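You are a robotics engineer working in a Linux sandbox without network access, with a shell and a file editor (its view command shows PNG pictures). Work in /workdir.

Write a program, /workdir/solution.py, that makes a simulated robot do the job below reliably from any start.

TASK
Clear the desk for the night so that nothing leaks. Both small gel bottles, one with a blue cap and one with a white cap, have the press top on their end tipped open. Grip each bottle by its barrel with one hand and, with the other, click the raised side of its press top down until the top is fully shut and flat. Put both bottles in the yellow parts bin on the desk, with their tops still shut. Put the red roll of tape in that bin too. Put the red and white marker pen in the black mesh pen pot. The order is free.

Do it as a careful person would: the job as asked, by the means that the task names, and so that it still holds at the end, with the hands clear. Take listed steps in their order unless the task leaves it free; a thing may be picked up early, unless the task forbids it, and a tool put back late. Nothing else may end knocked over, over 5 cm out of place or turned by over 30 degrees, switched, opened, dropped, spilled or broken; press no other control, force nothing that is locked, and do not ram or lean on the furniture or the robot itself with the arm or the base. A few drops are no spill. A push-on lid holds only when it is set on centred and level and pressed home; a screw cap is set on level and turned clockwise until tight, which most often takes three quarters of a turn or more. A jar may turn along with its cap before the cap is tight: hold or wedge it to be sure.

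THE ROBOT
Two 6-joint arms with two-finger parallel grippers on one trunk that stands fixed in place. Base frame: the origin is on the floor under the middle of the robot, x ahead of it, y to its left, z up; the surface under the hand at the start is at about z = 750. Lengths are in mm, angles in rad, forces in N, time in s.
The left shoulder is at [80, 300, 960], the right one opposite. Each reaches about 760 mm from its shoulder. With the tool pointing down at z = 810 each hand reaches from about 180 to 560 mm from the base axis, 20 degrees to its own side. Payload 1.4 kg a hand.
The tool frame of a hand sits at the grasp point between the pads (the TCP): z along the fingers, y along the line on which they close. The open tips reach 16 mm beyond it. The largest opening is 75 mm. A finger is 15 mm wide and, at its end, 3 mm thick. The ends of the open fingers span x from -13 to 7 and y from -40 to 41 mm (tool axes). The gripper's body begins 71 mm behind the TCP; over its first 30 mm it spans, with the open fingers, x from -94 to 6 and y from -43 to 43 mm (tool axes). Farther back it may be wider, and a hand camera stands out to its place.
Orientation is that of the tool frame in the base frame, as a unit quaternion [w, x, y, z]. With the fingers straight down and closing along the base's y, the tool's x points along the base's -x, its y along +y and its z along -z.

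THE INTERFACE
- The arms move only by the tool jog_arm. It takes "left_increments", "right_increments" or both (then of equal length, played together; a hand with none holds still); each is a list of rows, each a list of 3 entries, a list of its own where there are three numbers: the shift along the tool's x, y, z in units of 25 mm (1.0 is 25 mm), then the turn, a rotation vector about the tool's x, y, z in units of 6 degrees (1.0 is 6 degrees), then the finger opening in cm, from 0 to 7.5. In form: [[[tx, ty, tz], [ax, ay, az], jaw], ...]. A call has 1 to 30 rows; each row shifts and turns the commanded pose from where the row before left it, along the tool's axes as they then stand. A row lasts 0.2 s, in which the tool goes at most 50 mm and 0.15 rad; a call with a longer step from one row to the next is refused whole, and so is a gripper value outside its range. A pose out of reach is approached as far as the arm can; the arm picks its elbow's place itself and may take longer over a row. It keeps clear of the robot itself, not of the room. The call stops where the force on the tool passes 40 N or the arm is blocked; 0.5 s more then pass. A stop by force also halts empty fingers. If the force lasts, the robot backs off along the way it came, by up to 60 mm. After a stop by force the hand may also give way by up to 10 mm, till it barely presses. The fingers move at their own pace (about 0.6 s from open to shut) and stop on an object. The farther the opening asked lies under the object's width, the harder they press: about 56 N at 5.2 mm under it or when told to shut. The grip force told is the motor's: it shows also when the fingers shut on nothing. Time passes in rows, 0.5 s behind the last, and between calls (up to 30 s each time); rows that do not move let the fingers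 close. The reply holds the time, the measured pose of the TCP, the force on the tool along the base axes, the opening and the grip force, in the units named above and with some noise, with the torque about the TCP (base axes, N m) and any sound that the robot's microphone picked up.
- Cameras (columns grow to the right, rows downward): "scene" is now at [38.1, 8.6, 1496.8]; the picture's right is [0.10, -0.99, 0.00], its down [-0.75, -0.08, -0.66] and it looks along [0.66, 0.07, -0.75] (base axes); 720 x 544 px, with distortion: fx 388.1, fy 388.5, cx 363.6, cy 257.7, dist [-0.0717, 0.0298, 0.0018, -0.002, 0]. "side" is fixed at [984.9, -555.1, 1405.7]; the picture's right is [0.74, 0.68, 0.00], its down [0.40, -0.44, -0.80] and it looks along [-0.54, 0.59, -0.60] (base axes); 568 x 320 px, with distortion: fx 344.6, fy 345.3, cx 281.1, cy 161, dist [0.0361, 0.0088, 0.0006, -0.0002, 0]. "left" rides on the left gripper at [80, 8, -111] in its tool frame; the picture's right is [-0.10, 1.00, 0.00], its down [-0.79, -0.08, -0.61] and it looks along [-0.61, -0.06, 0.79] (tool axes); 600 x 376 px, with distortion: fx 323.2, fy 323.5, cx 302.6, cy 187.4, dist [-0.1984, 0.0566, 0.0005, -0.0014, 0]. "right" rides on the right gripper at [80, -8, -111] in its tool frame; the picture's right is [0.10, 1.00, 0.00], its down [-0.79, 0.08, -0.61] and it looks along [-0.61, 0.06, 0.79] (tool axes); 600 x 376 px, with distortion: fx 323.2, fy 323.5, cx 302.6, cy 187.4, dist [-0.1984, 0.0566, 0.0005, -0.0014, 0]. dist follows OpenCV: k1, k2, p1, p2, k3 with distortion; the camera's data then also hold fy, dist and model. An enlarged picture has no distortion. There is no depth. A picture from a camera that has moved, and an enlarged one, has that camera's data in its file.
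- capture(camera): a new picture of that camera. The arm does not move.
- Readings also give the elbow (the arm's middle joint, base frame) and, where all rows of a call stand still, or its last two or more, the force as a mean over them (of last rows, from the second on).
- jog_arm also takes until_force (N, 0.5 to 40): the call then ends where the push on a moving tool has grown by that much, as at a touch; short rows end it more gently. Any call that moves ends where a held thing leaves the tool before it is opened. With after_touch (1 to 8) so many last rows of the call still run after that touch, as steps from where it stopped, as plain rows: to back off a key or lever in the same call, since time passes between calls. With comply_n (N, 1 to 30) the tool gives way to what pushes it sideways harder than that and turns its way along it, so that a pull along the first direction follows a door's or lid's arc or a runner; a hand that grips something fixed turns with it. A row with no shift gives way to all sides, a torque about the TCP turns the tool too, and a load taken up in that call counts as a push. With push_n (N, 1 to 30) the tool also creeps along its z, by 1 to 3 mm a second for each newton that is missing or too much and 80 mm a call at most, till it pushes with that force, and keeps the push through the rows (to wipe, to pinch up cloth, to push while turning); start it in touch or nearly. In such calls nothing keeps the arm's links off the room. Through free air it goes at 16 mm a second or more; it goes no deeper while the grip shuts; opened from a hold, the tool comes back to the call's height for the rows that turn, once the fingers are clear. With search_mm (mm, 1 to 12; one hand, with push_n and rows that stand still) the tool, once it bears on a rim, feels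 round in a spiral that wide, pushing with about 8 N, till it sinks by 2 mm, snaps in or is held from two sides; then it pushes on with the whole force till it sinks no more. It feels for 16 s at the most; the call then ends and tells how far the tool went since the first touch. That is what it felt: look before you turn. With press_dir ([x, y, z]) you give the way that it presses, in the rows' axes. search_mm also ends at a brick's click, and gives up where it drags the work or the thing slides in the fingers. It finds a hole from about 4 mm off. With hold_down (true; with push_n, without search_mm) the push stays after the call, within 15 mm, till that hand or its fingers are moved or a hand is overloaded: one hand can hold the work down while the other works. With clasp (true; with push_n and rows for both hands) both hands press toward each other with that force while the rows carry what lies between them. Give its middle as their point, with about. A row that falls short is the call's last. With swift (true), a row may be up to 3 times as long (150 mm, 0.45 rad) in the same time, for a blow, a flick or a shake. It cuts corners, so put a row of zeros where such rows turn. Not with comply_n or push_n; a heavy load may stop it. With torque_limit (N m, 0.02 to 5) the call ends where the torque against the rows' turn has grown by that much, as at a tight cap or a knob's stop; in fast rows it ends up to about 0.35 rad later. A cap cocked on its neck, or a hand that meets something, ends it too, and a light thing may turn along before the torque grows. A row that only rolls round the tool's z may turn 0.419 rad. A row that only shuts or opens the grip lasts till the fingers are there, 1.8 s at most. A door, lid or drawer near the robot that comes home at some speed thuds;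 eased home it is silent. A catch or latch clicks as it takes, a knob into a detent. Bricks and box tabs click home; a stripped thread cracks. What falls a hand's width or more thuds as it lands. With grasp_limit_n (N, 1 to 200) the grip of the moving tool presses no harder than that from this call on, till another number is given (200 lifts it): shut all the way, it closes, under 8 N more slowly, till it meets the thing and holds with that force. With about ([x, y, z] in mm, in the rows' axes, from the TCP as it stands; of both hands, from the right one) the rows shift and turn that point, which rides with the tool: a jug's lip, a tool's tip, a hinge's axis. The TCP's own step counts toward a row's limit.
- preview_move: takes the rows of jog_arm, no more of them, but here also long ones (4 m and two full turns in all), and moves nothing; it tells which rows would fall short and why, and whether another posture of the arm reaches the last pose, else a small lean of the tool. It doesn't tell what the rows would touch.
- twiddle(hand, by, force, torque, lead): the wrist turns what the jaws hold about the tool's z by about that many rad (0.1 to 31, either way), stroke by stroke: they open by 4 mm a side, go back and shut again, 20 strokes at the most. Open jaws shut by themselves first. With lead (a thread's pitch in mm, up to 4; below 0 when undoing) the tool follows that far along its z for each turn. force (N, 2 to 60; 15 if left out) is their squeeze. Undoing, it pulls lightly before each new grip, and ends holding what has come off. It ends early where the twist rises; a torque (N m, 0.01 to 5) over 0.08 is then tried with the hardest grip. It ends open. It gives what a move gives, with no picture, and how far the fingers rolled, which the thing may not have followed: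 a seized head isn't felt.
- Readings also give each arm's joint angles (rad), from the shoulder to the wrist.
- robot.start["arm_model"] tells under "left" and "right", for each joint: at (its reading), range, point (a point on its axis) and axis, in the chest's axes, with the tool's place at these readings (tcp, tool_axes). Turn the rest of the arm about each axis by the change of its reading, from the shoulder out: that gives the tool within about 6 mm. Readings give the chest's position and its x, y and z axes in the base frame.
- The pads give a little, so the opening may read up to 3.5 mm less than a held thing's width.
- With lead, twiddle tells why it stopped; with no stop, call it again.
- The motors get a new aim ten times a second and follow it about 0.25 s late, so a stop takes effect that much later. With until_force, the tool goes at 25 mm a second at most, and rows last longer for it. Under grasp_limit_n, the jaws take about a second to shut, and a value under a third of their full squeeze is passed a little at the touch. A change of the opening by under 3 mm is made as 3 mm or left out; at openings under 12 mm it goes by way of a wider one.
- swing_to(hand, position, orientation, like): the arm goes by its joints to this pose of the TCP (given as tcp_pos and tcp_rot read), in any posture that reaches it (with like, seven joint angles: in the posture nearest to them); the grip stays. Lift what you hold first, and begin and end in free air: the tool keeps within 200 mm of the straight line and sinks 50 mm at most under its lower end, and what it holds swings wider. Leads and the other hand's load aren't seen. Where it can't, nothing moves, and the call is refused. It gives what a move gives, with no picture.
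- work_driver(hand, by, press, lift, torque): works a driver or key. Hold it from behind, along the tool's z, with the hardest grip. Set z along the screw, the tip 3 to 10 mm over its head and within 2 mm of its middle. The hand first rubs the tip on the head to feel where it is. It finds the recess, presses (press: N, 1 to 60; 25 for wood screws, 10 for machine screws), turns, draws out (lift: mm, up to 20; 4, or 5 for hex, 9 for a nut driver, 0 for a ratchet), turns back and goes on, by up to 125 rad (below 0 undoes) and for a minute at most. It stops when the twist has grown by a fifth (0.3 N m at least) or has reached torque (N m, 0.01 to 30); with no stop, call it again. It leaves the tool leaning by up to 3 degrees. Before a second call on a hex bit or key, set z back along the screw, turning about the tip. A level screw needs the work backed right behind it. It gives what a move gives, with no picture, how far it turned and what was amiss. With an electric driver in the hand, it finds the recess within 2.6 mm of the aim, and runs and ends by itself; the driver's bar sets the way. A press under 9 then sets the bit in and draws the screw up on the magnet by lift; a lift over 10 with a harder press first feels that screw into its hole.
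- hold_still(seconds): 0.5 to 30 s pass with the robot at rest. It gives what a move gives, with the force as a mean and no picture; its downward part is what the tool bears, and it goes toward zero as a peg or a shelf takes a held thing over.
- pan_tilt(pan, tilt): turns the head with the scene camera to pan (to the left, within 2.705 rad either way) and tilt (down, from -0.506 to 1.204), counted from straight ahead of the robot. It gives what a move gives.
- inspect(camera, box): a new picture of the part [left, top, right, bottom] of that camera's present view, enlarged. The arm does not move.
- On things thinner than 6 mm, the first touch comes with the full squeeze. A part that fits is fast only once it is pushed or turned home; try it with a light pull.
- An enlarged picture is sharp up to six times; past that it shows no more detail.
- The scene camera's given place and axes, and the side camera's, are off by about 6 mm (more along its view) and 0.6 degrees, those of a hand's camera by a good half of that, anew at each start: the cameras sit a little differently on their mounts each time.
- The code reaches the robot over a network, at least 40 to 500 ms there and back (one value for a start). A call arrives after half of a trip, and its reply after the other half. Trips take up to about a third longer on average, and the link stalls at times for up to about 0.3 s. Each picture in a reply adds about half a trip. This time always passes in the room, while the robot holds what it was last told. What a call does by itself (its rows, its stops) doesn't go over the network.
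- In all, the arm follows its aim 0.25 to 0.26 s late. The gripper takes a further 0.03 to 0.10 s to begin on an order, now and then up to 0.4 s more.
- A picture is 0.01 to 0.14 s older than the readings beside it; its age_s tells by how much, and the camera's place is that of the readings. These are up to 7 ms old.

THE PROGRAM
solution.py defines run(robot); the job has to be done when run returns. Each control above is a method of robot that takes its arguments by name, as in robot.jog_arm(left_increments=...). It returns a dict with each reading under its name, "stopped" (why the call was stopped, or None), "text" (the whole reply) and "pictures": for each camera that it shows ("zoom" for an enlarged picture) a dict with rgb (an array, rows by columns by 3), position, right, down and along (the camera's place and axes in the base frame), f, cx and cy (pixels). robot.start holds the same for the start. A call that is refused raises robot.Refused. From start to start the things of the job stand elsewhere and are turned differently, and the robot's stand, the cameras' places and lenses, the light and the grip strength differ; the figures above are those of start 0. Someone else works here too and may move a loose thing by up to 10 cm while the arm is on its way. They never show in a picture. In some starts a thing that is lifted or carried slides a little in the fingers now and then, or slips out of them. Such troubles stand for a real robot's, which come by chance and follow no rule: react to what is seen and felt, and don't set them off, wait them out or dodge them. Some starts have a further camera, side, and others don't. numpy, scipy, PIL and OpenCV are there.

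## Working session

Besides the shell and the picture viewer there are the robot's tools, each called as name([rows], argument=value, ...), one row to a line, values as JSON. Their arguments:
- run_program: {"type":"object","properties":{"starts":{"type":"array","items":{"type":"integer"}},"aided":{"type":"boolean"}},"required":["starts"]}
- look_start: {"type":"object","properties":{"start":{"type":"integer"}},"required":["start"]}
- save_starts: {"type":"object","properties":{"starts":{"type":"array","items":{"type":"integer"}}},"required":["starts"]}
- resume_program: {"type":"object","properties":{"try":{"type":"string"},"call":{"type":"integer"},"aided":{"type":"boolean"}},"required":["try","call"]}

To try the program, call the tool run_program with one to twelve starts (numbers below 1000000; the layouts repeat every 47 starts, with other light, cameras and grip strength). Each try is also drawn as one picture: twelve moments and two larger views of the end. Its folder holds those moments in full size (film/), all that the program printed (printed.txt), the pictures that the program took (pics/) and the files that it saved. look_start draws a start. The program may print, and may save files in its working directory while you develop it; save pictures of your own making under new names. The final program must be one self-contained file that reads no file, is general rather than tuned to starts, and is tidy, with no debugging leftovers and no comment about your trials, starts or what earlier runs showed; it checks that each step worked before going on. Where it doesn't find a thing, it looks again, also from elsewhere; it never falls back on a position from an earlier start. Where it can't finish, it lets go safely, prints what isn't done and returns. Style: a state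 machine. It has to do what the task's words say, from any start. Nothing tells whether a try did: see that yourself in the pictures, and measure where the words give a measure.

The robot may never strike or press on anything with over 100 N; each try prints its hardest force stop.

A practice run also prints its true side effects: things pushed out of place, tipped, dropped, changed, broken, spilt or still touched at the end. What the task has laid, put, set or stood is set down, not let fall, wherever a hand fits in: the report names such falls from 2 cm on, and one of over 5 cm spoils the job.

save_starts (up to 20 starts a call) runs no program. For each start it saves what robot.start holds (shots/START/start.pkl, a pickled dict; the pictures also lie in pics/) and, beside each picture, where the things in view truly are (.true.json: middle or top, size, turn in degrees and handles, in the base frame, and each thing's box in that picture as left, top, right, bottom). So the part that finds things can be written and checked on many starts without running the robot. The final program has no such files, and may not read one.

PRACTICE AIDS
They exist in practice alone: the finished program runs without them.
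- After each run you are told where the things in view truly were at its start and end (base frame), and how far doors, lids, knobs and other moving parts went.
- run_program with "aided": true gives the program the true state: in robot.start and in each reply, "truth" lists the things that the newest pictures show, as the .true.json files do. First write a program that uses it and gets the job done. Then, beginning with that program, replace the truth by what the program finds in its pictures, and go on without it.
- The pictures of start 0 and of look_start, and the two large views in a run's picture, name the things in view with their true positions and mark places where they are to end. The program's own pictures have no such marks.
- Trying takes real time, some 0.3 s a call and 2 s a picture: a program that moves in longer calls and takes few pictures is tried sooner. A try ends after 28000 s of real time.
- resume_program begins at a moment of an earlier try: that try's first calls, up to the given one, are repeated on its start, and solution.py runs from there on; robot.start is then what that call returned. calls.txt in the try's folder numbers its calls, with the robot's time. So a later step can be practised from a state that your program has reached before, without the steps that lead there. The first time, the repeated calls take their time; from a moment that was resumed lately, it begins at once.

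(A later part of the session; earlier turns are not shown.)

run_program(starts=[4,6,7], aided=true)

```text
start 4: the program ran to its end; ended at 788 s after 443 calls; force stops 0; side effects: none; picture: runs/021_start4/film.png
truly, at the start (base frame, mm): hand gel bottle middle [700.0, -68.0, 794.0], turned -42.0 degrees; blue press top middle [700.0, -68.0, 850.0], turned to 20.0 degrees (shut 0.0, open 20.0); parts bin middle [739.0, 264.0, 812.0], turned 36.0 degrees; nearly empty gel bottle middle [453.0, 120.0, 794.0], turned 64.0 degrees; white press top middle [453.0, 120.0, 850.0], turned to 20.0 degrees (shut 0.0, open 20.0); insulating tape middle [324.0, 236.0, 759.0], turned -39.0 degrees; marker pen middle [597.0, 88.0, 759.0], turned -32.0 degrees; pen pot middle [511.0, 357.0, 799.0], turned 83.0 degrees; rechargeable battery middle [359.0, 400.0, 778.0], turned 140.0 degrees; rechargeable battery middle [385.0, 426.0, 778.0], turned 29.0 degrees; rechargeable battery middle [334.0, 426.0, 778.0], turned 103.0 degrees; rechargeable battery middle [359.0, 451.0, 778.0], turned -8.0 degrees; battery rack middle [346.0, 438.0, 761.0], turned -45.0 degrees; white gel bottle cap middle [453.0, 120.0, 836.0], turned 64.0 degrees; rechargeable battery middle [308.0, 451.0, 778.0], turned 66.0 degrees; rechargeable battery middle [334.0, 477.0, 778.0], turned -45.0 degrees
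truly, at the end (base frame, mm): hand gel bottle middle [777.0, 173.0, 798.0], turned 22.0 degrees; blue press top middle [777.0, 173.0, 854.0], turned to 0.0 degrees (shut 0.0, open 20.0); parts bin middle [735.0, 240.0, 812.0], turned 33.0 degrees; nearly empty gel bottle middle [717.0, 288.0, 798.0], turned 64.0 degrees; white press top middle [717.0, 288.0, 854.0], turned to 0.0 degrees (shut 0.0, open 20.0); insulating tape middle [755.0, 228.0, 763.0], turned 118.0 degrees; marker pen middle [515.0, 350.0, 821.0], turned -69.0 degrees; pen pot middle [511.0, 357.0, 799.0], turned 83.0 degrees; rechargeable battery middle [359.0, 400.0, 778.0], turned 140.0 degrees; rechargeable battery middle [385.0, 426.0, 778.0], turned 29.0 degrees; rechargeable battery middle [334.0, 426.0, 778.0], turned 103.0 degrees; rechargeable battery middle [359.0, 451.0, 778.0], turned -8.0 degrees; test button middle [442.0, 491.0, 786.0], slid to -0.0 (shut 0.0, open 2.0); rechargeable battery middle [308.0, 451.0, 778.0], turned 66.0 degrees; rechargeable battery middle [334.0, 477.0, 778.0], turned -45.0 degrees; battery tester lid middle [478.0, 527.0, 806.0], turned to -0.0 degrees (shut 0.0, open 125.0)
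truly, parts that move: blue press top turns from 0 (shut) to 20 (open) degrees: 20 at the start, -0 to 20 on the way, 0 at the end; white press top turns from 0 (shut) to 20 (open) degrees: 20 at the start, -0 to 20 on the way, 0 at the end; test button slides from 0 (shut) to 2 (open) mm: -0 at the start, -0 to -0 on the way, -0 at the end; battery tester lid turns from 0 (shut) to 125 (open) degrees: -0 at the start, -0 to -0 on the way, -0 at the end
trouble: the left hand does not hold the blue bottle
calls 443 pictures 74 clock 787.1

start 6: the program ran to its end; ended at 1088 s after 788 calls; force stops 0; side effects: pen pot was pushed out of place; picture: runs/021_start6/film.png
truly, at the start (base frame, mm): hand gel bottle middle [706.0, -83.0, 794.0], turned -97.0 degrees; blue press top middle [706.0, -83.0, 850.0], turned to 20.0 degrees (shut 0.0, open 20.0); parts bin middle [812.0, 266.0, 812.0], turned -163.0 degrees; nearly empty gel bottle middle [538.0, 155.0, 794.0], turned -129.0 degrees; white press top middle [538.0, 155.0, 850.0], turned to 20.0 degrees (shut 0.0, open 20.0); insulating tape middle [473.0, 209.0, 759.0], turned 97.0 degrees; marker pen middle [579.0, 47.0, 759.0], turned -71.0 degrees; pen pot middle [607.0, 349.0, 799.0], turned 35.0 degrees; rechargeable battery middle [395.0, 365.0, 778.0], turned 140.0 degrees; rechargeable battery middle [420.0, 390.0, 778.0], turned 29.0 degrees; rechargeable battery middle [369.0, 390.0, 778.0], turned 103.0 degrees; rechargeable battery middle [395.0, 416.0, 778.0], turned -8.0 degrees; battery rack middle [382.0, 403.0, 761.0], turned -45.0 degrees; rechargeable battery middle [344.0, 416.0, 778.0], turned 66.0 degrees; rechargeable battery middle [369.0, 441.0, 778.0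], turned -45.0 degrees; test button middle [477.0, 456.0, 786.0], slid to -0.0 (shut 0.0, open 2.0)
truly, at the end (base frame, mm): hand gel bottle middle [861.0, 227.0, 798.0], turned -79.0 degrees; blue press top middle [861.0, 227.0, 854.0], turned to 20.0 degrees (shut 0.0, open 20.0); parts bin middle [818.0, 266.0, 812.0], turned -146.0 degrees; nearly empty gel bottle middle [791.0, 340.0, 798.0], turned 18.0 degrees; white press top middle [791.0, 340.0, 854.0], turned to 20.0 degrees (shut 0.0, open 20.0); insulating tape middle [809.0, 283.0, 763.0], turned 35.0 degrees; marker pen middle [718.0, 417.0, 819.0], turned -11.0 degrees; pen pot middle [704.0, 420.0, 799.0], turned 12.0 degrees; rechargeable battery middle [369.0, 390.0, 778.0], turned 103.0 degrees; rechargeable battery middle [395.0, 416.0, 778.0], turned -8.0 degrees; rechargeable battery middle [395.0, 365.0, 778.0], turned 140.0 degrees; rechargeable battery middle [420.0, 390.0, 778.0], turned 29.0 degrees; rechargeable battery middle [344.0, 416.0, 778.0], turned 66.0 degrees; rechargeable battery middle [369.0, 441.0, 778.0], turned -45.0 degrees; test button middle [477.0, 456.0, 786.0], slid to -0.0 (shut 0.0, open 2.0); battery rack middle [382.0, 403.0, 761.0], turned -45.0 degrees
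truly, parts that move: blue press top turns from 0 (shut) to 20 (open) degrees: 20 at the start, 15.1 to 20 on the way, 20 at the end; white press top turns from 0 (shut) to 20 (open) degrees: 20 at the start, 15.4 to 20 on the way, 20 at the end; test button slides from 0 (shut) to 2 (open) mm: -0 at the start, -0 to -0 on the way, -0 at the end; battery tester lid turns from 0 (shut) to 125 (open) degrees: -0 at the start, -0 to -0 on the way, -0 at the end
trouble: the right arm was stopped: stopped in row 3 (right hand): the arm was blocked; the commanded pose is now the measured one
trouble: the right arm was stopped: stopped in row 3 (right hand): the arm was blocked; the commanded pose is now the measured one
trouble: the right arm was stopped: stopped in row 3 (right hand): the arm was blocked; the commanded pose is now the measured one
trouble: the top of the white bottle did not click
trouble: the right arm was stopped: stopped in row 3 (right hand): the arm was blocked; the commanded pose is now the measured one
trouble: the right arm was stopped: stopped in row 3 (right hand): the arm was blocked; the commanded pose is now the measured one
calls 788 pictures 120 clock 1087.2

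start 7: the program ran to its end; ended at 1950 s after 545 calls; force stops 0; side effects: none; picture: runs/021_start7/film.png
truly, at the start (base frame, mm): hand gel bottle middle [566.0, -253.0, 794.0], turned 79.0 degrees; blue press top middle [566.0, -253.0, 850.0], turned to 20.0 degrees (shut 0.0, open 20.0); parts bin middle [681.0, 87.0, 812.0], turned -157.0 degrees; nearly empty gel bottle middle [513.0, 36.0, 794.0], turned 167.0 degrees; white press top middle [513.0, 36.0, 850.0], turned to 20.0 degrees (shut 0.0, open 20.0); insulating tape middle [315.0, 50.0, 759.0], turned -35.0 degrees; marker pen middle [413.0, -91.0, 759.0], turned -44.0 degrees; pen pot middle [459.0, 296.0, 799.0], turned -79.0 degrees; rechargeable battery middle [359.0, 330.0, 778.0], turned 140.0 degrees; rechargeable battery middle [385.0, 355.0, 778.0], turned 29.0 degrees; rechargeable battery middle [334.0, 355.0, 778.0], turned 103.0 degrees; rechargeable battery middle [359.0, 380.0, 778.0], turned -8.0 degrees; battery rack middle [346.0, 368.0, 761.0], turned -45.0 degrees; test button middle [442.0, 421.0, 786.0], slid to -0.0 (shut 0.0, open 2.0); rechargeable battery middle [308.0, 380.0, 778.0], turned 66.0 degrees; rechargeable battery middle [334.0, 406.0, 778.0], turned -45.0 degrees
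truly, at the end (base frame, mm): hand gel bottle middle [566.0, -253.0, 794.0], turned 79.0 degrees; blue press top middle [566.0, -253.0, 850.0], turned to 20.0 degrees (shut 0.0, open 20.0); parts bin middle [681.0, 87.0, 812.0], turned -157.0 degrees; nearly empty gel bottle middle [513.0, 36.0, 794.0], turned 167.0 degrees; white press top middle [513.0, 36.0, 850.0], turned to 20.0 degrees (shut 0.0, open 20.0); insulating tape middle [643.0, 114.0, 763.0], turned 25.0 degrees; marker pen middle [413.0, -91.0, 759.0], turned -44.0 degrees; pen pot middle [459.0, 296.0, 799.0], turned -79.0 degrees; battery tester lid middle [478.0, 457.0, 806.0], turned to -0.0 degrees (shut 0.0, open 125.0); rechargeable battery middle [359.0, 380.0, 778.0], turned -8.0 degrees; test button middle [442.0, 421.0, 786.0], slid to -0.0 (shut 0.0, open 2.0); rechargeable battery middle [334.0, 406.0, 778.0], turned -45.0 degrees; rechargeable battery middle [385.0, 355.0, 778.0], turned 29.0 degrees; rechargeable battery middle [334.0, 355.0, 778.0], turned 103.0 degrees; rechargeable battery middle [308.0, 380.0, 778.0], turned 66.0 degrees; rechargeable battery middle [359.0, 330.0, 778.0], turned 140.0 degrees
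truly, parts that move: blue press top turns from 0 (shut) to 20 (open) degrees: 20 at the start, 20 to 20 on the way, 20 at the end; white press top turns from 0 (shut) to 20 (open) degrees: 20 at the start, 20 to 20 on the way, 20 at the end; test button slides from 0 (shut) to 2 (open) mm: -0 at the start, -0 to -0 on the way, -0 at the end; battery tester lid turns from 0 (shut) to 125 (open) degrees: -0 at the start, -0 to -0 on the way, -0 at the end; battery charger lid turns from 0 (shut) to 125 (open) degrees: -0 at the start, -0 to -0 on the way, -0 at the end
not done: shut the blue bottle
not done: shut the white bottle
not done: put the blue bottle away
not done: put the white bottle away
not done: put the marker away
calls 545 pictures 260 clock 1948.3
```

```bash
cd /workdir && ls src && wc -l src/*.py && cat dev/dry1.txt | tail -80
```

```text
a_kin.py
b_arm.py
c_shapes.py
d_vision.py
e_world.py
f_plan.py
g_job.py
h_run.py
   152 src/a_kin.py
   183 src/b_arm.py
   123 src/c_shapes.py
   275 src/d_vision.py
   333 src/e_world.py
   460 src/f_plan.py
   231 src/g_job.py
   405 src/h_run.py
  2162 total
0 biR~42(76) taL.161 taR>100 whL.36 whL!20 whR>25 blR.41 blR!21 blR>34 biR~13(0) maR>42  74s
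1 biL~20(140) taR.143 taL>76 whR.60 blR.138 blL!80 blL>18 whL!20 whL>37 biL~26(1) maL>36  66s
2 biL~43(178) taL>76 whR.48 whR!21 whL>18 biL~57(0) blR.49 blR!20 biL~36(93) blL>68 biL~41(1) maL>34  74s
3 biL~11(55) taL>73 blR.68 whL.39 whL!19 whL>23 blL!21 blR>40 biL~19(0) maR>33  67s
4 biL~32(87) taL>72 whL.40 whR!22 whL>16 blL.64 blR!20 blL>52 biL~37(0) maL>33  51s
5 taL>54 whL.48 whR!23 whL>21 blR.69 blL!21 blL>24 maR>42  35s
6 taL.29 biL~112(133) taL>68 whL.44 whL!22 whL>37 blR.56 blL.43 blL!22 blL>39 maL>46 biL~218(13)  93s
7 taL>68 whL.39 whL!20 whL>32 blR!33 blR>52 maR>47  24s
8 biL~35(120) taL>95 whR.38 whR!20 whL>14 blR.51 blR!21 blL>32 biR~21(0) maR>55  63s
9 poL~37(113) biL~48(160) taL>76 whL!78 whL>28 blR.45 blR!22 blL>33 biL~69(1) poL~30(0) poL~31(75) poL~27(0) DEAD DEAD DEAD ['put the marker away'] 81s
10 biL~33(120) taL>115 whL.67 whR!36 whL>18 blR.68 blR!34 blL>38 biL~38(0) maL>53  44s
11 taR>71 whL.38 whL!20 whL>24 blR.44 blL!21 blL>34 maL>37  30s
12 taL>68 whL.40 whR!22 whL>28 blR.55 blR!21 biL~48(55) blL>41 biL~34(0) maR>47  41s
13 biL~33(162) taL>88 whL.53 whL!23 whL>22 blR.71 blL!23 blL>36 biL~37(0) maL>35  28s
14 biR~21(113) taL>92 whL.64 whR!31 whL>14 blR.74 blR!27 blL>41 biR~23(1) maR>27  42s
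15 biL~12(80) taL>58 whL!65 whL>35 blR.62 blL!19 blL>38 biL~20(2) maR.87 maL>37  31s
16 biR~45(107) taR>91 whL.37 whL!23 whR>35 blR!19 blR>63 biR~17(0) maL>62  44s
17 maL>129 biL~75(122) blR.20 taL.144 taL>92 blR.63 blR!21 blL>13 whL.71 whR!21 whL>24 biL~60(1)  121s
18 taR>86 whL!35 whR>37 blR.35 blR!21 blR.117 blR>65 maR>25  31s
19 poL~14(22) biL~59(126) taL>69 whR.45 whR!19 whL>43 blL.56 blR!20 blL>26 biL~64(1) maR.85 maL>34  93s
20 biL~25(110) taL>55 whL!36 whL>32 blR.54 blR!20 blL>42 biL~34(2) maR.84 maL>31  43s
21 whL.38 whR!24 whL>64 blR.41 blR!19 biR~44(184) blL>16 biR~44(4) maL>33 DEAD DEAD DEAD ['put the tape away'] 250s
22 taL>105 whL.42 whL!17 whL>39 blR.62 blR!20 blL>55 maL>42  27s
23 biL~80(126) taL>57 whL!23 whL>24 blR.65 blL!18 blL>41 biL~98(1) maL>39  36s
24 biR~53(118) maL>74 taL.142 taR>87 whL.47 whL!17 whL>19 blR.48 blL!20 blR>39 biR~24(1)  97s
25 biL~21(123) taL>82 blL.31 blL.46 whL.74 whR!38 whL>23 blL!21 blL>55 biL~23(0) maL>34  62s
26 taL>93 whR.43 whR!23 whL>19 blR.64 blR!28 blL>25 maR>25  29s
27 taL>43 whL.43 blR.51 blR!21 blL>28 whL!20 whL>30 maR>25  29s
28 biL~34(91) taL>73 whL.43 whL!20 whL>16 blR.60 blL.90 blL!20 blL.115 blL>63 biL~41(0) maR>26  63s
29 taL>73 whR!21 whL>38 blR.44 blR.35 blR!21 blL>52 maL>33  31s
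30 biL~32(156) taL>82 whL.83 whL!31 whL>17 blR.75 blR!37 blL>64 biL~35(1) maL>37  45s
31 taL>89 whL.34 whL!18 whL>43 blR.55 blR!21 blL>75 maL>46  31s
32 biL~26(117) taL>90 blR.39 blR!17 blL>28 whL.48 whR!19 whL>28 biL~27(0) maL>34  47s
33 biL~113(220) taL>73 whL.47 whR!22 whL>27 blR.59 blR!20 blL>37 biL~167(9) maL>36  37s
34 taR>73 whL.37 whL!20 whR>35 blR.40 blR!18 blR>43 maR>27  29s
35 taR>61 whR.42 whR!19 whL>36 blR.68 blR!21 blR>37 maR>25  32s
36 taL>80 whR!62 whL>50 blR.58 blL!21 blL>61 maL>36  20s
37 taL.119 taR>54 whL!86 whR>39 blR.37 blR!17 blR>76 maR>37  33s
38 biL~10(68) taL>104 whR.39 whR!24 whL>25 blR!129 blR.82 blL>28 biL~15(1) maL>104  51s
39 biL~67(136) taL>43 whL.50 whL!18 whL>29 blR.47 blR.43 blR!21 blL>39 biL~73(0) maL>41  60s
40 taL.145 taL>83 whL.39 whL!20 whL>36 blR.76 blR!21 blL>28 maL>36  60s
41 biL~248(209) taL>66 whL.42 whL!17 whL>30 blR.51 blL!21 blR>49 biL~185(8) maR>34  68s
42 biL~10(58) taL>71 whL.54 whL!26 whL>32 blR.70 blL!25 blL>51 biL~14(1) maL>35  73s
43 whR.60 whR!22 blR.67 blL!22 maL>68 DEAD DEAD DEAD ['put the blue bottle away', 'put the white bottle away', 'put the tape away'] 469s
44 biL~15(103) taL>86 whL.46 blR!30 blL>41 whL!21 whL>36 biL~16(0) maR>66  45s
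45 biL~44(98) taL>87 whR.123 whR!48 whL>18 blR.75 blR.68 blR!42 blL>39 biL~55(1) DEAD DEAD DEAD ['put the marker away'] 51s
46 poL~24(67) biL~25(170) taL>78 whL.42 whR!21 whL>19 blR.69 blL!21 blL>37 biL~34(0) poL~23(0) maL>35  99s
```

```bash
cd /workdir && ls runs | tail -20 && ls runs/021_start6 && wc -l runs/021_start*/log.txt && cat mk.sh && cat dev/hook.py
```

```text
009_start1
010_start3
011_start3
012_start3
013_start3
014_start21
015_start21
016_start0
016_start3
017_start12
017_start3
017_start5
018_start1
018_start12
018_start2
019_start1
020_start1
021_start4
021_start6
021_start7
calls.txt
film
film.png
log.txt
pics
printed.txt
rec.pkl
solution.py
  100 runs/021_start4/log.txt
  168 runs/021_start6/log.txt
  192 runs/021_start7/log.txt
  460 total
#!/bin/bash
# mk.sh [final]: build solution.py (with dev hook unless 'final'); keep a copy in builds/
cd /workdir; mkdir -p builds
if [ "$1" = final ]; then cat src/*.py > solution.py; else cat src/*.py dev/hook.py > solution.py; fi
n=$(ls builds | wc -l); cp solution.py builds/$n.py; python3 -m py_compile solution.py && echo built builds/$n.py


# ======== dev hook (never part of the final program)
import pickle as _pk, time as _tm, traceback as _tb
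_TRUE={'blue bottle':'hand gel bottle','white bottle':'nearly empty gel bottle','tape':'insulating tape','marker':'marker pen','pot':'pen pot','bin':'parts bin'}
np.set_printoptions(precision=1,suppress=True,linewidth=220)
def _pack(rep):
    rep=dict(rep)
    if rep.get('pictures'): rep['pictures']={k:{**p,'rgb':None} for k,p in rep['pictures'].items()}
    return rep
class _Rec:
    def __init__(s,robot):
        s._r=robot; s.start=robot.start; s.Refused=robot.Refused; s.truth={}; s.clock=0; s.n=0; s.pics=0
        s.f=None if type(robot).__name__=='Replay' else open('rec.pkl','wb'); s.note('start',{},robot.start)
    def note(s,name,kw,rep):
        if isinstance(rep,dict):
            t=rep.get('truth') or {}
            s.truth.update(t if isinstance(t,dict) else {x['name']:x for x in t}); s.clock=rep.get('clock',s.clock); s.pics+=bool(rep.get('pictures'))
            if 'heard' in rep.get('text',''): print('      [%d] %s'%(s.n,rep['text'][rep['text'].index('heard'):][:40].split('\n')[0]))
            if rep.get('stopped'): print('      [%d] stopped: %s'%(s.n,rep['stopped']))
            rep=_pack(rep) if s.f else rep
        if s.f: _pk.dump((name,kw,rep),s.f); s.f.flush()
    def __getattr__(s,name):
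        f=getattr(s._r,name)
        def call(**kw):
            s.n+=1
            try: rep=f(**kw)
            except s.Refused as e: print('      [%d] refused %s: %s'%(s.n,name,str(e)[:100])); s.note(name,kw,str(e)); raise
            s.note(name,kw,rep); return rep
        return call
def _errs(job):
    out=[]; tr=job.robot.truth
    for k,t in job.world.things.items():
        x=tr.get(_TRUE[k])
        if t.pose is None: out.append(k[:2]+':?')
        elif x and not t.held:
            d=t.pose[:3,3]-x['centre']; e='%s:%.0f,%.0f'%(k[:2],d[0],d[1])
            if t.tip: e+=',lying'
            if abs(d[2])>3: e+=',z%.0f'%d[2]
            if t.kind in('bottle','marker','bin') and not t.inside: e+='/%.0f'%np.degrees(wrap(yaw_of(t.pose)-np.radians(x['yaw'])))
            if t.kind=='bottle' and not t.shut: e+='(%.2f)'%t.certainty()
            out.append(e)
    return ' '.join(out)
def _wrap(name):
    f=getattr(Job,name)
    def g(self):
        n0,t0=self.robot.n,_tm.process_time()
        try: return f(self)
        finally:
            p=self.plan; s=''
            if name=='choose':
                if p: s='%s %s %s cost %.0f at %s'%(type(p).__name__,p.arm.side+' '+p.hold.name,p.thing.name,p.cost,p.thing.pose[:2,3])+(' -> %s %s'%(type(p.spot).__name__,p.rest[:3,3]) if isinstance(p,Move) else ' -> %s'%p.track[-1][:2,3] if isinstance(p,Slide) else '')
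            else: s=_errs(self)+(' w%.1f'%p.arm.width if p else '')
            print('[%d-%d t%.0f cpu%.0f] %s %s'%(n0,self.robot.n,self.robot.clock,_tm.process_time()-t0,name,s),flush=True)
    g.__name__=name; setattr(Job,name,g)
for _n in 'survey calibrate settle search read_labels choose review approach grip transport set_down slide press let_go recover finish confirm'.split():
    if hasattr(Job,_n): _wrap(_n)
_run=run
_log=[]
def print(*a,**k):
    line=' '.join(map(str,a)); _log.append(line)
    if _QUIET[0] and (line.startswith('[') or line.startswith('   ')): return
    __builtins__['print'](line) if isinstance(__builtins__,dict) else __builtins__.print(line)
_QUIET=[False]
def run(robot):
    rec=_Rec(robot); _QUIET[0]=bool(rec.f)
    try: _run(rec)
    except Exception: print(_tb.format_exc()); raise
    finally:
        print('calls',rec.n,'pictures',rec.pics,'clock',rec.clock)
        if rec.f: open('log.txt','w').write('\n'.join(_log)+'\n')
```

```bash
cd /workdir && cat src/a_kin.py src/b_arm.py src/c_shapes.py
```

```text
import copy
import math
from collections import defaultdict, namedtuple
from contextlib import suppress
from itertools import combinations

import cv2
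import numpy as np
from scipy.linalg import block_diag
from scipy.ndimage import map_coordinates
from scipy.spatial import cKDTree
from scipy.spatial.distance import cdist
from scipy.spatial.transform import Rotation

DESK = 750.0
UP = np.array([0.0, 0.0, 1.0])


class Trouble(Exception):
    """A step did not work out; the state machine decides what to do next."""


# ---------------------------------------------------------------- geometry

def unit(v):
    v = np.asarray(v, float)
    return v / (np.linalg.norm(v, axis=-1, keepdims=True) + 1e-12)


def wrap(angle):
    return (angle + np.pi) % (2 * np.pi) - np.pi


def frame(position=(0, 0, 0), rotation=np.eye(3)):
    """4x4 pose(s) from position(s) and rotation matrices."""
    position, rotation = np.asarray(position, float), np.asarray(rotation, float)
    pose = np.zeros(np.broadcast_shapes(position.shape[:-1], rotation.shape[:-2]) + (4, 4))
    pose[..., :3, :3], pose[..., :3, 3], pose[..., 3, 3] = rotation, position, 1
    return pose


def spin(axis, angle):
    """Rotation matrices about the axis "x", "y" or "z"."""
    angle = np.asarray(angle, float)
    i, j, k = {"x": (0, 1, 2), "y": (1, 2, 0), "z": (2, 0, 1)}[axis]
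    matrix = np.zeros(angle.shape + (3, 3))
    matrix[..., i, i] = 1
    matrix[..., j, j] = matrix[..., k, k] = np.cos(angle)
    matrix[..., k, j], matrix[..., j, k] = np.sin(angle), -np.sin(angle)
    return matrix


def pointing(heading, pitch, roll=0.0):
    """Tool axes: down, raised by pitch toward heading, then rolled."""
    return spin("z", heading) @ spin("y", np.pi - np.asarray(pitch)) @ spin("z", roll)


def inverse(pose):
    back = np.swapaxes(pose[..., :3, :3], -1, -2)
    return frame(-(back @ pose[..., :3, 3:])[..., 0], back)


def carry(pose, points):
    """Points of a pose's own frame in the base frame."""
    return points @ np.swapaxes(pose[..., :3, :3], -1, -2) + pose[..., None, :3, 3]


def shifted(pose, shift):
    return frame(pose[..., :3, 3] + shift, pose[..., :3, :3])


def nudged(pose, twist):
    """The pose shifted and turned about its own origin, in base axes."""
    return frame(pose[:3, 3] + twist[:3], Rotation.from_rotvec(twist[3:]).as_matrix() @ pose[:3, :3])


def twist_between(a, b):
    return np.r_[b[:3, 3] - a[:3, 3], Rotation.from_matrix(b[:3, :3] @ a[:3, :3].T).as_rotvec()]


def yaw_of(pose):
    return np.arctan2(pose[..., 1, 0], pose[..., 0, 0])


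# -------------------------------------------------------------- kinematics

SIDE = {"left": 1.0, "right": -1.0}
UPPER_ARM, FOREARM, WRIST, HAND, HAND_OFFSET, ELBOW_BEND = 264.0, 252.3, 74.0, 166.3, 44.1, 0.24
JOINT_STOPS = np.array([[-1.7, 1.7], [-1.5, 2.03], [0.38, 3.0],
                        [-1.52, 1.52], [0.25, 2.89], [-2.04, 2.04]])
JOINT_RANGE = JOINT_STOPS + np.outer([0.05, 0.05, 0.09, 0.04, 0.05, 0.05], [1, -1])


def shoulder(side):
    return np.array([60.0, 300.0 * SIDE[side], 960.0])


def joints_for(side, pose):
    """Joint angles for tool pose(s); out of reach, the elbow comes out overstretched."""
    s = SIDE[side]
    x, y, z = pose[..., :3, 0], pose[..., :3, 1], pose[..., :3, 2]
    d = pose[..., :3, 3] - HAND * z - HAND_OFFSET * x - shoulder(side)
    heading = np.arctan2(d[..., 1], d[..., 0])
    out = np.stack([np.cos(heading), np.sin(heading), 0 * heading], -1)
    across = np.cross(UP, out)
    slope = np.arctan2((z * out).sum(-1), z[..., 2])
    slope = np.where(slope < -1.0, slope + 2 * np.pi, slope)
    r = np.hypot(d[..., 0], d[..., 1]) - 20 - WRIST * np.sin(slope)
    h = d[..., 2] - WRIST * np.cos(slope)
    stretch = (r * r + h * h - UPPER_ARM ** 2 - FOREARM ** 2) / (2 * UPPER_ARM * FOREARM)
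    bend = np.arccos(np.clip(stretch, -1, 1)) - 2 * np.maximum(stretch - 1, 0)
    lift = np.arctan2(r, h) - np.arctan2(FOREARM * np.sin(bend), UPPER_ARM + FOREARM * np.cos(bend))
    below = out * np.cos(slope)[..., None] - UP * np.sin(slope)[..., None]
    return np.stack([-s * heading, lift, bend + ELBOW_BEND, slope - lift - bend - ELBOW_BEND,
                     np.pi / 2 + s * np.arcsin(np.clip((z * across).sum(-1), -1, 1)),
                     s * np.arctan2((y * below).sum(-1), (x * below).sum(-1))], -1)


def skeleton(side, q):
    """Tool pose(s), and shoulder, elbow, wrist, hand pivot and wrist motor."""
    s = SIDE[side]
    q = np.moveaxis(np.asarray(q, float), -1, 0)[..., None]
    out = np.concatenate([np.cos(q[0]), -s * np.sin(q[0]), 0 * q[0]], -1)

    def way(angle):
        return out * np.sin(angle) + UP * np.cos(angle)

    top = shoulder(side) + 20 * out
    elbow = top + UPPER_ARM * way(q[1])
    wrist = elbow + FOREARM * way(q[1] + q[2] - ELBOW_BEND)
    slope = q[1] + q[2] + q[3]
    pivot = wrist + WRIST * way(slope)
    z = way(slope) * np.sin(q[4]) - s * np.cross(UP, out) * np.cos(q[4])
    below = way(slope + np.pi / 2)
    x = below * np.cos(q[5]) - s * np.cross(z, below) * np.sin(q[5])
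    pose = frame(pivot + HAND * z + HAND_OFFSET * x, np.stack([x, np.cross(z, x), z], -1))
    return pose, np.stack([top, elbow, wrist, pivot, pivot - 55 * below], -2)


def tool_pose(side, q):
    return skeleton(side, q)[0]


def jacobian(side, q):
    here = tool_pose(side, q)
    return np.stack([twist_between(here, there) for there in tool_pose(side, q + 1e-5 * np.eye(6))], 1) / 1e-5


def joint_room(q):
    """How far the joints are inside their working range (negative: outside)."""
    return np.minimum(q - JOINT_RANGE[:, 0], JOINT_RANGE[:, 1] - q).min(-1)


# --------------------------------------------------------------- arm motion

WIDEST_JAW = 75.0
TRAIL = np.array([0.003, 0.013, 0.004, 0.004, 0.0045, 0.003])
DEAD_BAND = 0.0015
STIFFNESS = np.array([200.0, 200.0, 200.0, 40.0, 40.0, 40.0]) * 1000
PRESS_LOADS = (7.0, 12.0, 17.0, 23.0, 30.0, 38.0, 47.0)


class Arm:
    """One arm, steered in true joint angles: the readings plus their estimated errors.

    Each joint trails its aim by its friction, so the aim leads by a trail that is learnt for each direction.
    """

    def __init__(self, robot, side, errors):
        self.robot, self.side, self.errors = robot, side, errors
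        self.other = self.load = None
        self.jaw, self.clicks = WIDEST_JAW, 0
        self.note(robot.start)
        self.aim = self.first_read = self.read
        self.trail = np.array([TRAIL, -TRAIL])
        self.lens = View(robot.start["pictures"][side], side)
        self.mount = inverse(self.pose) @ self.lens.read

    # ---- where it is

    def note(self, reply):
        self.read = np.delete(np.array(reply[self.side + "_joint angles"], float), 2)
        self.width, self.force = reply[self.side + "_grip_width"], reply[self.side + "_force"]

    def base_shift(self, errors):
        """The shift that goes with the joints' errors, as the tool's place is read about right at the start."""
        true, read = tool_pose(self.side, np.array([self.first_read + errors[:6], self.first_read]))
        return read[:3, 3] - true[:3, 3] + errors[6:9]

    @property
    def offsets(self):
        return self.errors[:6]

    @property
    def q(self):
        return self.read + self.offsets

    @property
    def pose(self):
        return self.pose_at(self.q)

    def pose_at(self, q):
        return shifted(tool_pose(self.side, q), self.base_shift(self.errors))

    def joints_for(self, pose):
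        return joints_for(self.side, shifted(pose, -self.base_shift(self.errors)))

    def balls(self, q, jaw):
        return arm_balls(self.side, q, jaw) + [*self.base_shift(self.errors), 0]

    def room(self, q):
        return joint_room(q - self.offsets)

    def miss(self, goal):
        span = twist_between(self.pose, goal)
        return max(np.linalg.norm(span[:3]), 80 * np.linalg.norm(span[3:]))

    # ---- calls to the robot

    def call(self, control, **arguments):
        """Call the robot and take its readings; returns why the arm fell short, if it did."""
        reply = control(**arguments)
        self.note(reply)
        self.other.note(reply)
        self.clicks += "click" in reply["text"]
        return reply["stopped"] or ("out of reach" if "out of reach" in reply["text"] else None)

    def swing(self, aim):
        pose = tool_pose(self.side, aim)
        x, y, z, w = Rotation.from_matrix(pose[:3, :3]).as_quat().tolist()
        stop = self.call(self.robot.swing_to, hand=self.side, position=pose[:3, 3].tolist(),
                         orientation=[w, x, y, z], like=np.insert(aim, 2, 0).tolist())
        self.aim = aim
        return stop

    def relax(self):
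        """Aim at where the arm is, so that it pushes on nothing and rows start from a known pose."""
        self.aim = np.clip(self.read, *JOINT_STOPS.T)
        with suppress(self.robot.Refused):
            self.swing(self.aim)

    def check(self, stop):
        if stop:
            self.relax()
            raise Trouble(f"the {self.side} arm was stopped: {stop}")

    def rows(self, aims):
        """jog_arm rows through the aims."""
        rows = []
        for last, aim in zip([self.aim, *aims], aims):
            for count in range(1, 200):
                poses = tool_pose(self.side, np.linspace(last, aim, count + 1))
                moves = inverse(poses[:-1]) @ poses[1:]
                shifts, turns = moves[:, :3, 3], Rotation.from_matrix(moves[:, :3, :3]).as_rotvec()
                if np.linalg.norm(shifts, axis=1).max() < 48 and np.linalg.norm(turns, axis=1).max() < 0.145:
                    break
            rows += [[(shift / 25).tolist(), (np.degrees(turn) / 6).tolist(), self.jaw / 10]
                     for shift, turn in zip(shifts, turns)]
        return rows

    def jog(self, aims):
        rows = self.rows(aims)
        for i in range(0, len(rows), 30):
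            self.check(self.call(self.robot.jog_arm, **{self.side + "_increments": rows[i:i + 30]}))
        self.aim = aims[-1]

    def fingers(self, opening, squeeze=200.0):
        """Open or shut the fingers; a call that ends early is repeated."""
        self.jaw = min(opening, WIDEST_JAW)
        rows = {self.side + "_increments": self.rows([self.aim] * 2)}
        for _ in range(3):
            if not self.call(self.robot.jog_arm, grasp_limit_n=squeeze, **rows):
                break

    # ---- moves

    def drag(self, q):
        """The shoulder's friction grows with the reach."""
        reach = np.linalg.norm(tool_pose(self.side, q)[:2, 3] - shoulder(self.side)[:2])
        return np.array([1, 0.5 + reach / 750, 1, 1, 1, 1])

    def lead(self, path):
        """Aims that make the joints follow a path."""
        aims, aim, last = [], self.aim, self.q
        for q in path:
            moving = np.abs(q - last) > DEAD_BAND
            aim = np.where(moving, q - self.offsets + np.where(q > last, *self.trail) * self.drag(q), aim)
            last = np.where(moving, q, last)
            aims.append(np.clip(aim, *JOINT_STOPS.T))
        return aims

    def step(self, q, free=True):
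        """A short, exact move; in free air it also shows how far the joints trail."""
        need, aim = q - self.q, self.lead([q])[0]
        try:
            self.check(self.swing(aim))
        except self.robot.Refused:
            self.jog([aim])
        lag = (self.aim - self.read) / self.drag(q)
        for trail, way in zip(self.trail, (1, -1)):
            trail += 0.5 * free * (way * need > DEAD_BAND) * (way * np.clip(way * lag, -TRAIL, 3 * TRAIL) - trail)

    def follow(self, path):
        """A long move along a joint path."""
        self.jog(self.lead(path))
        self.step(path[-1], free=False)

    def line(self, goals, stride):
        """Joint path of straight moves of the tool through one pose or several."""
        poses = [self.pose]
        for goal in np.reshape(goals, (-1, 4, 4)):
            start = poses[-1]
            span = twist_between(start, goal)
            count = 1 + int(max(np.linalg.norm(span[:3]), 300 * np.linalg.norm(span[3:])) / stride)
            poses += [nudged(start, span * (i + 1) / count) for i in range(count)]
        return self.joints_for(np.array(poses[1:]))

    def glide(self, goal, within=np.inf, stride=30.0, free=True):
        """Go straight to a pose in steps and close in on it, but only once where the hand may touch something."""
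        for q in self.line(goal, stride):
            self.step(q, free)
        for _ in range(3 if free else 1):
            if self.miss(goal) > within:
                self.step(self.joints_for(goal), free)
        return self.miss(goal)

    def press_until_click(self):
        """Push straight down, harder and harder, by loading the joints."""
        start, height, clicks = self.aim, self.pose[2, 3], self.clicks
        push = jacobian(self.side, self.q)[:3].T @ -UP / STIFFNESS
        for load in PRESS_LOADS:
            self.jog([start + push * (load - 2), start + push * load, start + push * load])
            if self.clicks > clicks or self.pose[2, 3] < height - 14 or self.force[2] > 18:
                break
        self.jog([start])

# ------------------------------------------------------ shapes and clearance

BOTTLE_HALF_HEIGHT, CAP_TOP, CAP_RADIUS = 44.5, 57.0, 11.5
FINGER_PROFILE = ((16, -5, 3), (8, -12, 4.5), (0, -18, 6.5), (-10, -25, 10), (-20, -34, 14),
                  (-33, -55, 25), (-46, -94, 36), (-58, -94, 36))
FINGERTIP = np.array([[x, y, 16.0] for x in (-4.0, 5.5) for y in (-2.0, 2.0)])


def hand_balls(side, jaw):
    """The hand as balls (x, y, z, radius) in the tool frame."""
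    balls = []
    for z, edge, thick in FINGER_PROFILE:
        for s in (1, -1):
            if z > -15:
                balls += [(x, s * (jaw / 2 + thick), z, 0) for x in np.linspace(7, edge, 2 + (z < 5))]
                balls += [(x, s * jaw / 2, z, 0) for x in (7, edge)]
            else:
                r = thick / 2
                balls += [(x, s * (jaw / 2 + r), z, r) for x in np.linspace(10 - r, edge + r - 3, 4)]
    balls += [(x, y, -70, 15) for x in np.linspace(-82, -6, 5) for y in (-33, -11, 11, 33)]
    balls += [(-44, 0, z, 33) for z in (-100, -125, -150)]
    balls += [(x, 8 * SIDE[side], -116, 9) for x in range(-4, 70, 12)] + [(86, 8 * SIDE[side], -116, 20)]
    return np.array(balls, float)


def moved_balls(pose, balls):
    points = carry(pose, balls[:, :3])
    return np.concatenate([points, np.broadcast_to(balls[:, 3:], points.shape[:-1] + (1,))], -1)


def arm_balls(side, q, jaw):
    """The whole arm as balls in the base frame."""
    pose, joints = skeleton(side, q)
    top, elbow, wrist, pivot, motor = np.moveaxis(joints, -2, 0)
    centres = [top + (elbow - top) * t for t in (0, 0.25, 0.5, 0.75, 1)]
    centres += [elbow + (wrist - elbow) * t for t in (0.2, 0.4, 0.6, 0.8, 1)] + [pivot, motor]
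    centres = np.stack(centres, -2)
    radii = np.broadcast_to(np.array([50.0] * 5 + [42.0] * 5 + [40.0, 38.0])[:, None], centres.shape[:-1] + (1,))
    return np.concatenate([moved_balls(pose, hand_balls(side, jaw)), np.concatenate([centres, radii], -1)], -2)


def gap_between(balls, others):
    """Least distance from each set of balls to the matching set of others."""
    a, b = balls[..., :3] - others[..., :1, :3], others[..., :3] - others[..., :1, :3]
    square = (a * a).sum(-1)[..., None] + (b * b).sum(-1)[..., None, :] - 2 * a @ np.swapaxes(b, -1, -2)
    return (np.sqrt(np.maximum(square, 0)) - balls[..., 3:] - others[..., None, :, 3]).min((-1, -2))


def prism_distance(points, prism):
    """Signed distance to an upright prism with rounded corners, hollow if it has a wall."""
    x, y, half_x, half_y, corner, low, high, wall = prism
    dx, dy = np.abs(points[:, 0] - x) - half_x + corner, np.abs(points[:, 1] - y) - half_y + corner
    flat = np.hypot(np.maximum(dx, 0), np.maximum(dy, 0)) + np.minimum(np.maximum(dx, dy), 0) - corner
    if wall:
        flat = np.abs(flat + wall / 2) - wall / 2
    tall = np.maximum(low - points[:, 2], points[:, 2] - high)
    return np.hypot(np.maximum(flat, 0), np.maximum(tall, 0)) + np.minimum(np.maximum(flat, tall), 0)


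def ring_of_balls(radius, z, size, count):
    return [(radius * math.cos(a), radius * math.sin(a), z, size) for a in np.arange(count) * 2 * np.pi / count]


TRUNK = [(-100, 0, 270, 440, 0, 0, 858, 0), (60, 300, 56, 56, 56, 0, 1000, 0), (60, -300, 56, 56, 56, 0, 1000, 0)]
PRISMS = {
    "bottle": [(0, 0, 19, 12.5, 10, -44.5, 31, 0), (0, 0, 11.5, 11.5, 11.5, 31, 60, 0)],
    "tape": [(0, 0, 31, 31, 31, -9.5, 9.5, 15)],
    "marker": [(0, 0, 67.5, 9.5, 4, -9, 10, 0)],
    "pot": [(0, 0, 40, 40, 40, -49, 49, 3)],
    "bin": [(71.5, 0, 3.5, 117.5, 0, -62.5, 62.5, 0), (-71.5, 0, 3.5, 117.5, 0, -62.5, 62.5, 0),
            (0, 114.5, 75, 3, 0, -62.5, 62.5, 0), (0, 110, 75, 7.5, 0, 52, 62.5, 0),
            (0, -114.5, 75, 3, 0, -62.5, 5, 0)],
}
BALLS = {kind: np.array(balls, float) for kind, balls in {
    "bottle": [(x, 0, z, 12.5) for x in (-7, 7) for z in (-32, -15, 2, 19)] + [(0, 0, 46, 12)],
    "tape": ring_of_balls(22, 0, 9.5, 14),
    "marker": [(x, 0, 0, 9) for x in np.linspace(-58.5, 58.5, 12)],
    "pot": ring_of_balls(25, -34, 15, 8) + ring_of_balls(25, 34, 15, 8),
    "bin": [(x, y, z, 12) for z in (-50.5, 0, 50.5) for x in np.linspace(-64, 64, 7)
            for y in np.linspace(-107, 107, 11) if abs(x) > 63 or abs(y) > 106],
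}.items()}
REST_HEIGHT = {"bottle": 44.5, "tape": 9.5, "marker": 9.0, "pot": 49.0, "bin": 62.5}
LYING_HEIGHT = 12.5
CONTAINER_FLOOR = DESK + 4.0
CLUTTER_HEIGHT = 55.0
MAP_CORNER, MAP_CELL, MAP_CELLS = np.array([100.0, -600.0]), 4.0, (240, 320)
ROOMY = 30.0


def trunk_gap(balls):
    """Clearance of each ball of a flat list from the robot's base plate and the columns on it."""
    gap = np.full(len(balls), ROOMY)
    near = np.flatnonzero(balls[:, 0] - balls[:, 3] < 220)
    gap[near] = np.min([prism_distance(balls[near], prism) for prism in TRUNK], 0) - balls[near, 3] - 6
    return np.where(balls[:, 3] < 45, gap, ROOMY)


def map_cells(points):
    cells = np.rint((points[..., :2] - MAP_CORNER) / MAP_CELL).astype(int)
    return np.clip(cells[..., 0], 0, MAP_CELLS[0] - 1), np.clip(cells[..., 1], 0, MAP_CELLS[1] - 1)


def map_points():
    return np.concatenate([MAP_CORNER + MAP_CELL * np.moveaxis(np.indices(MAP_CELLS), 0, -1),
                           np.full(MAP_CELLS + (1,), DESK)], -1)


def map_distance(cells):
    """For each marked cell of a map, the distance to the nearest unmarked one."""
    return np.minimum(cv2.distanceTransform(cells, cv2.DIST_L2, 5), 1000) * MAP_CELL


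def distance_to(kind, pose, balls):
    """Distance of each ball of a flat list to a thing; exact up to ROOMY."""
    reach = max(math.hypot(abs(p[0]) + p[2], abs(p[1]) + p[3], max(-p[5], p[6])) for p in PRISMS[kind])
    offset = balls[:, :3] - pose[:3, 3]
    near = np.flatnonzero(np.einsum("ij,ij->i", offset, offset) < (reach + ROOMY + balls[:, 3]) ** 2)
    local = offset[near] @ pose[:3, :3]
    distance = np.full(len(balls), ROOMY)
    distance[near] = np.min([prism_distance(local, p) for p in PRISMS[kind]], 0) - balls[near, 3]
    return distance
```

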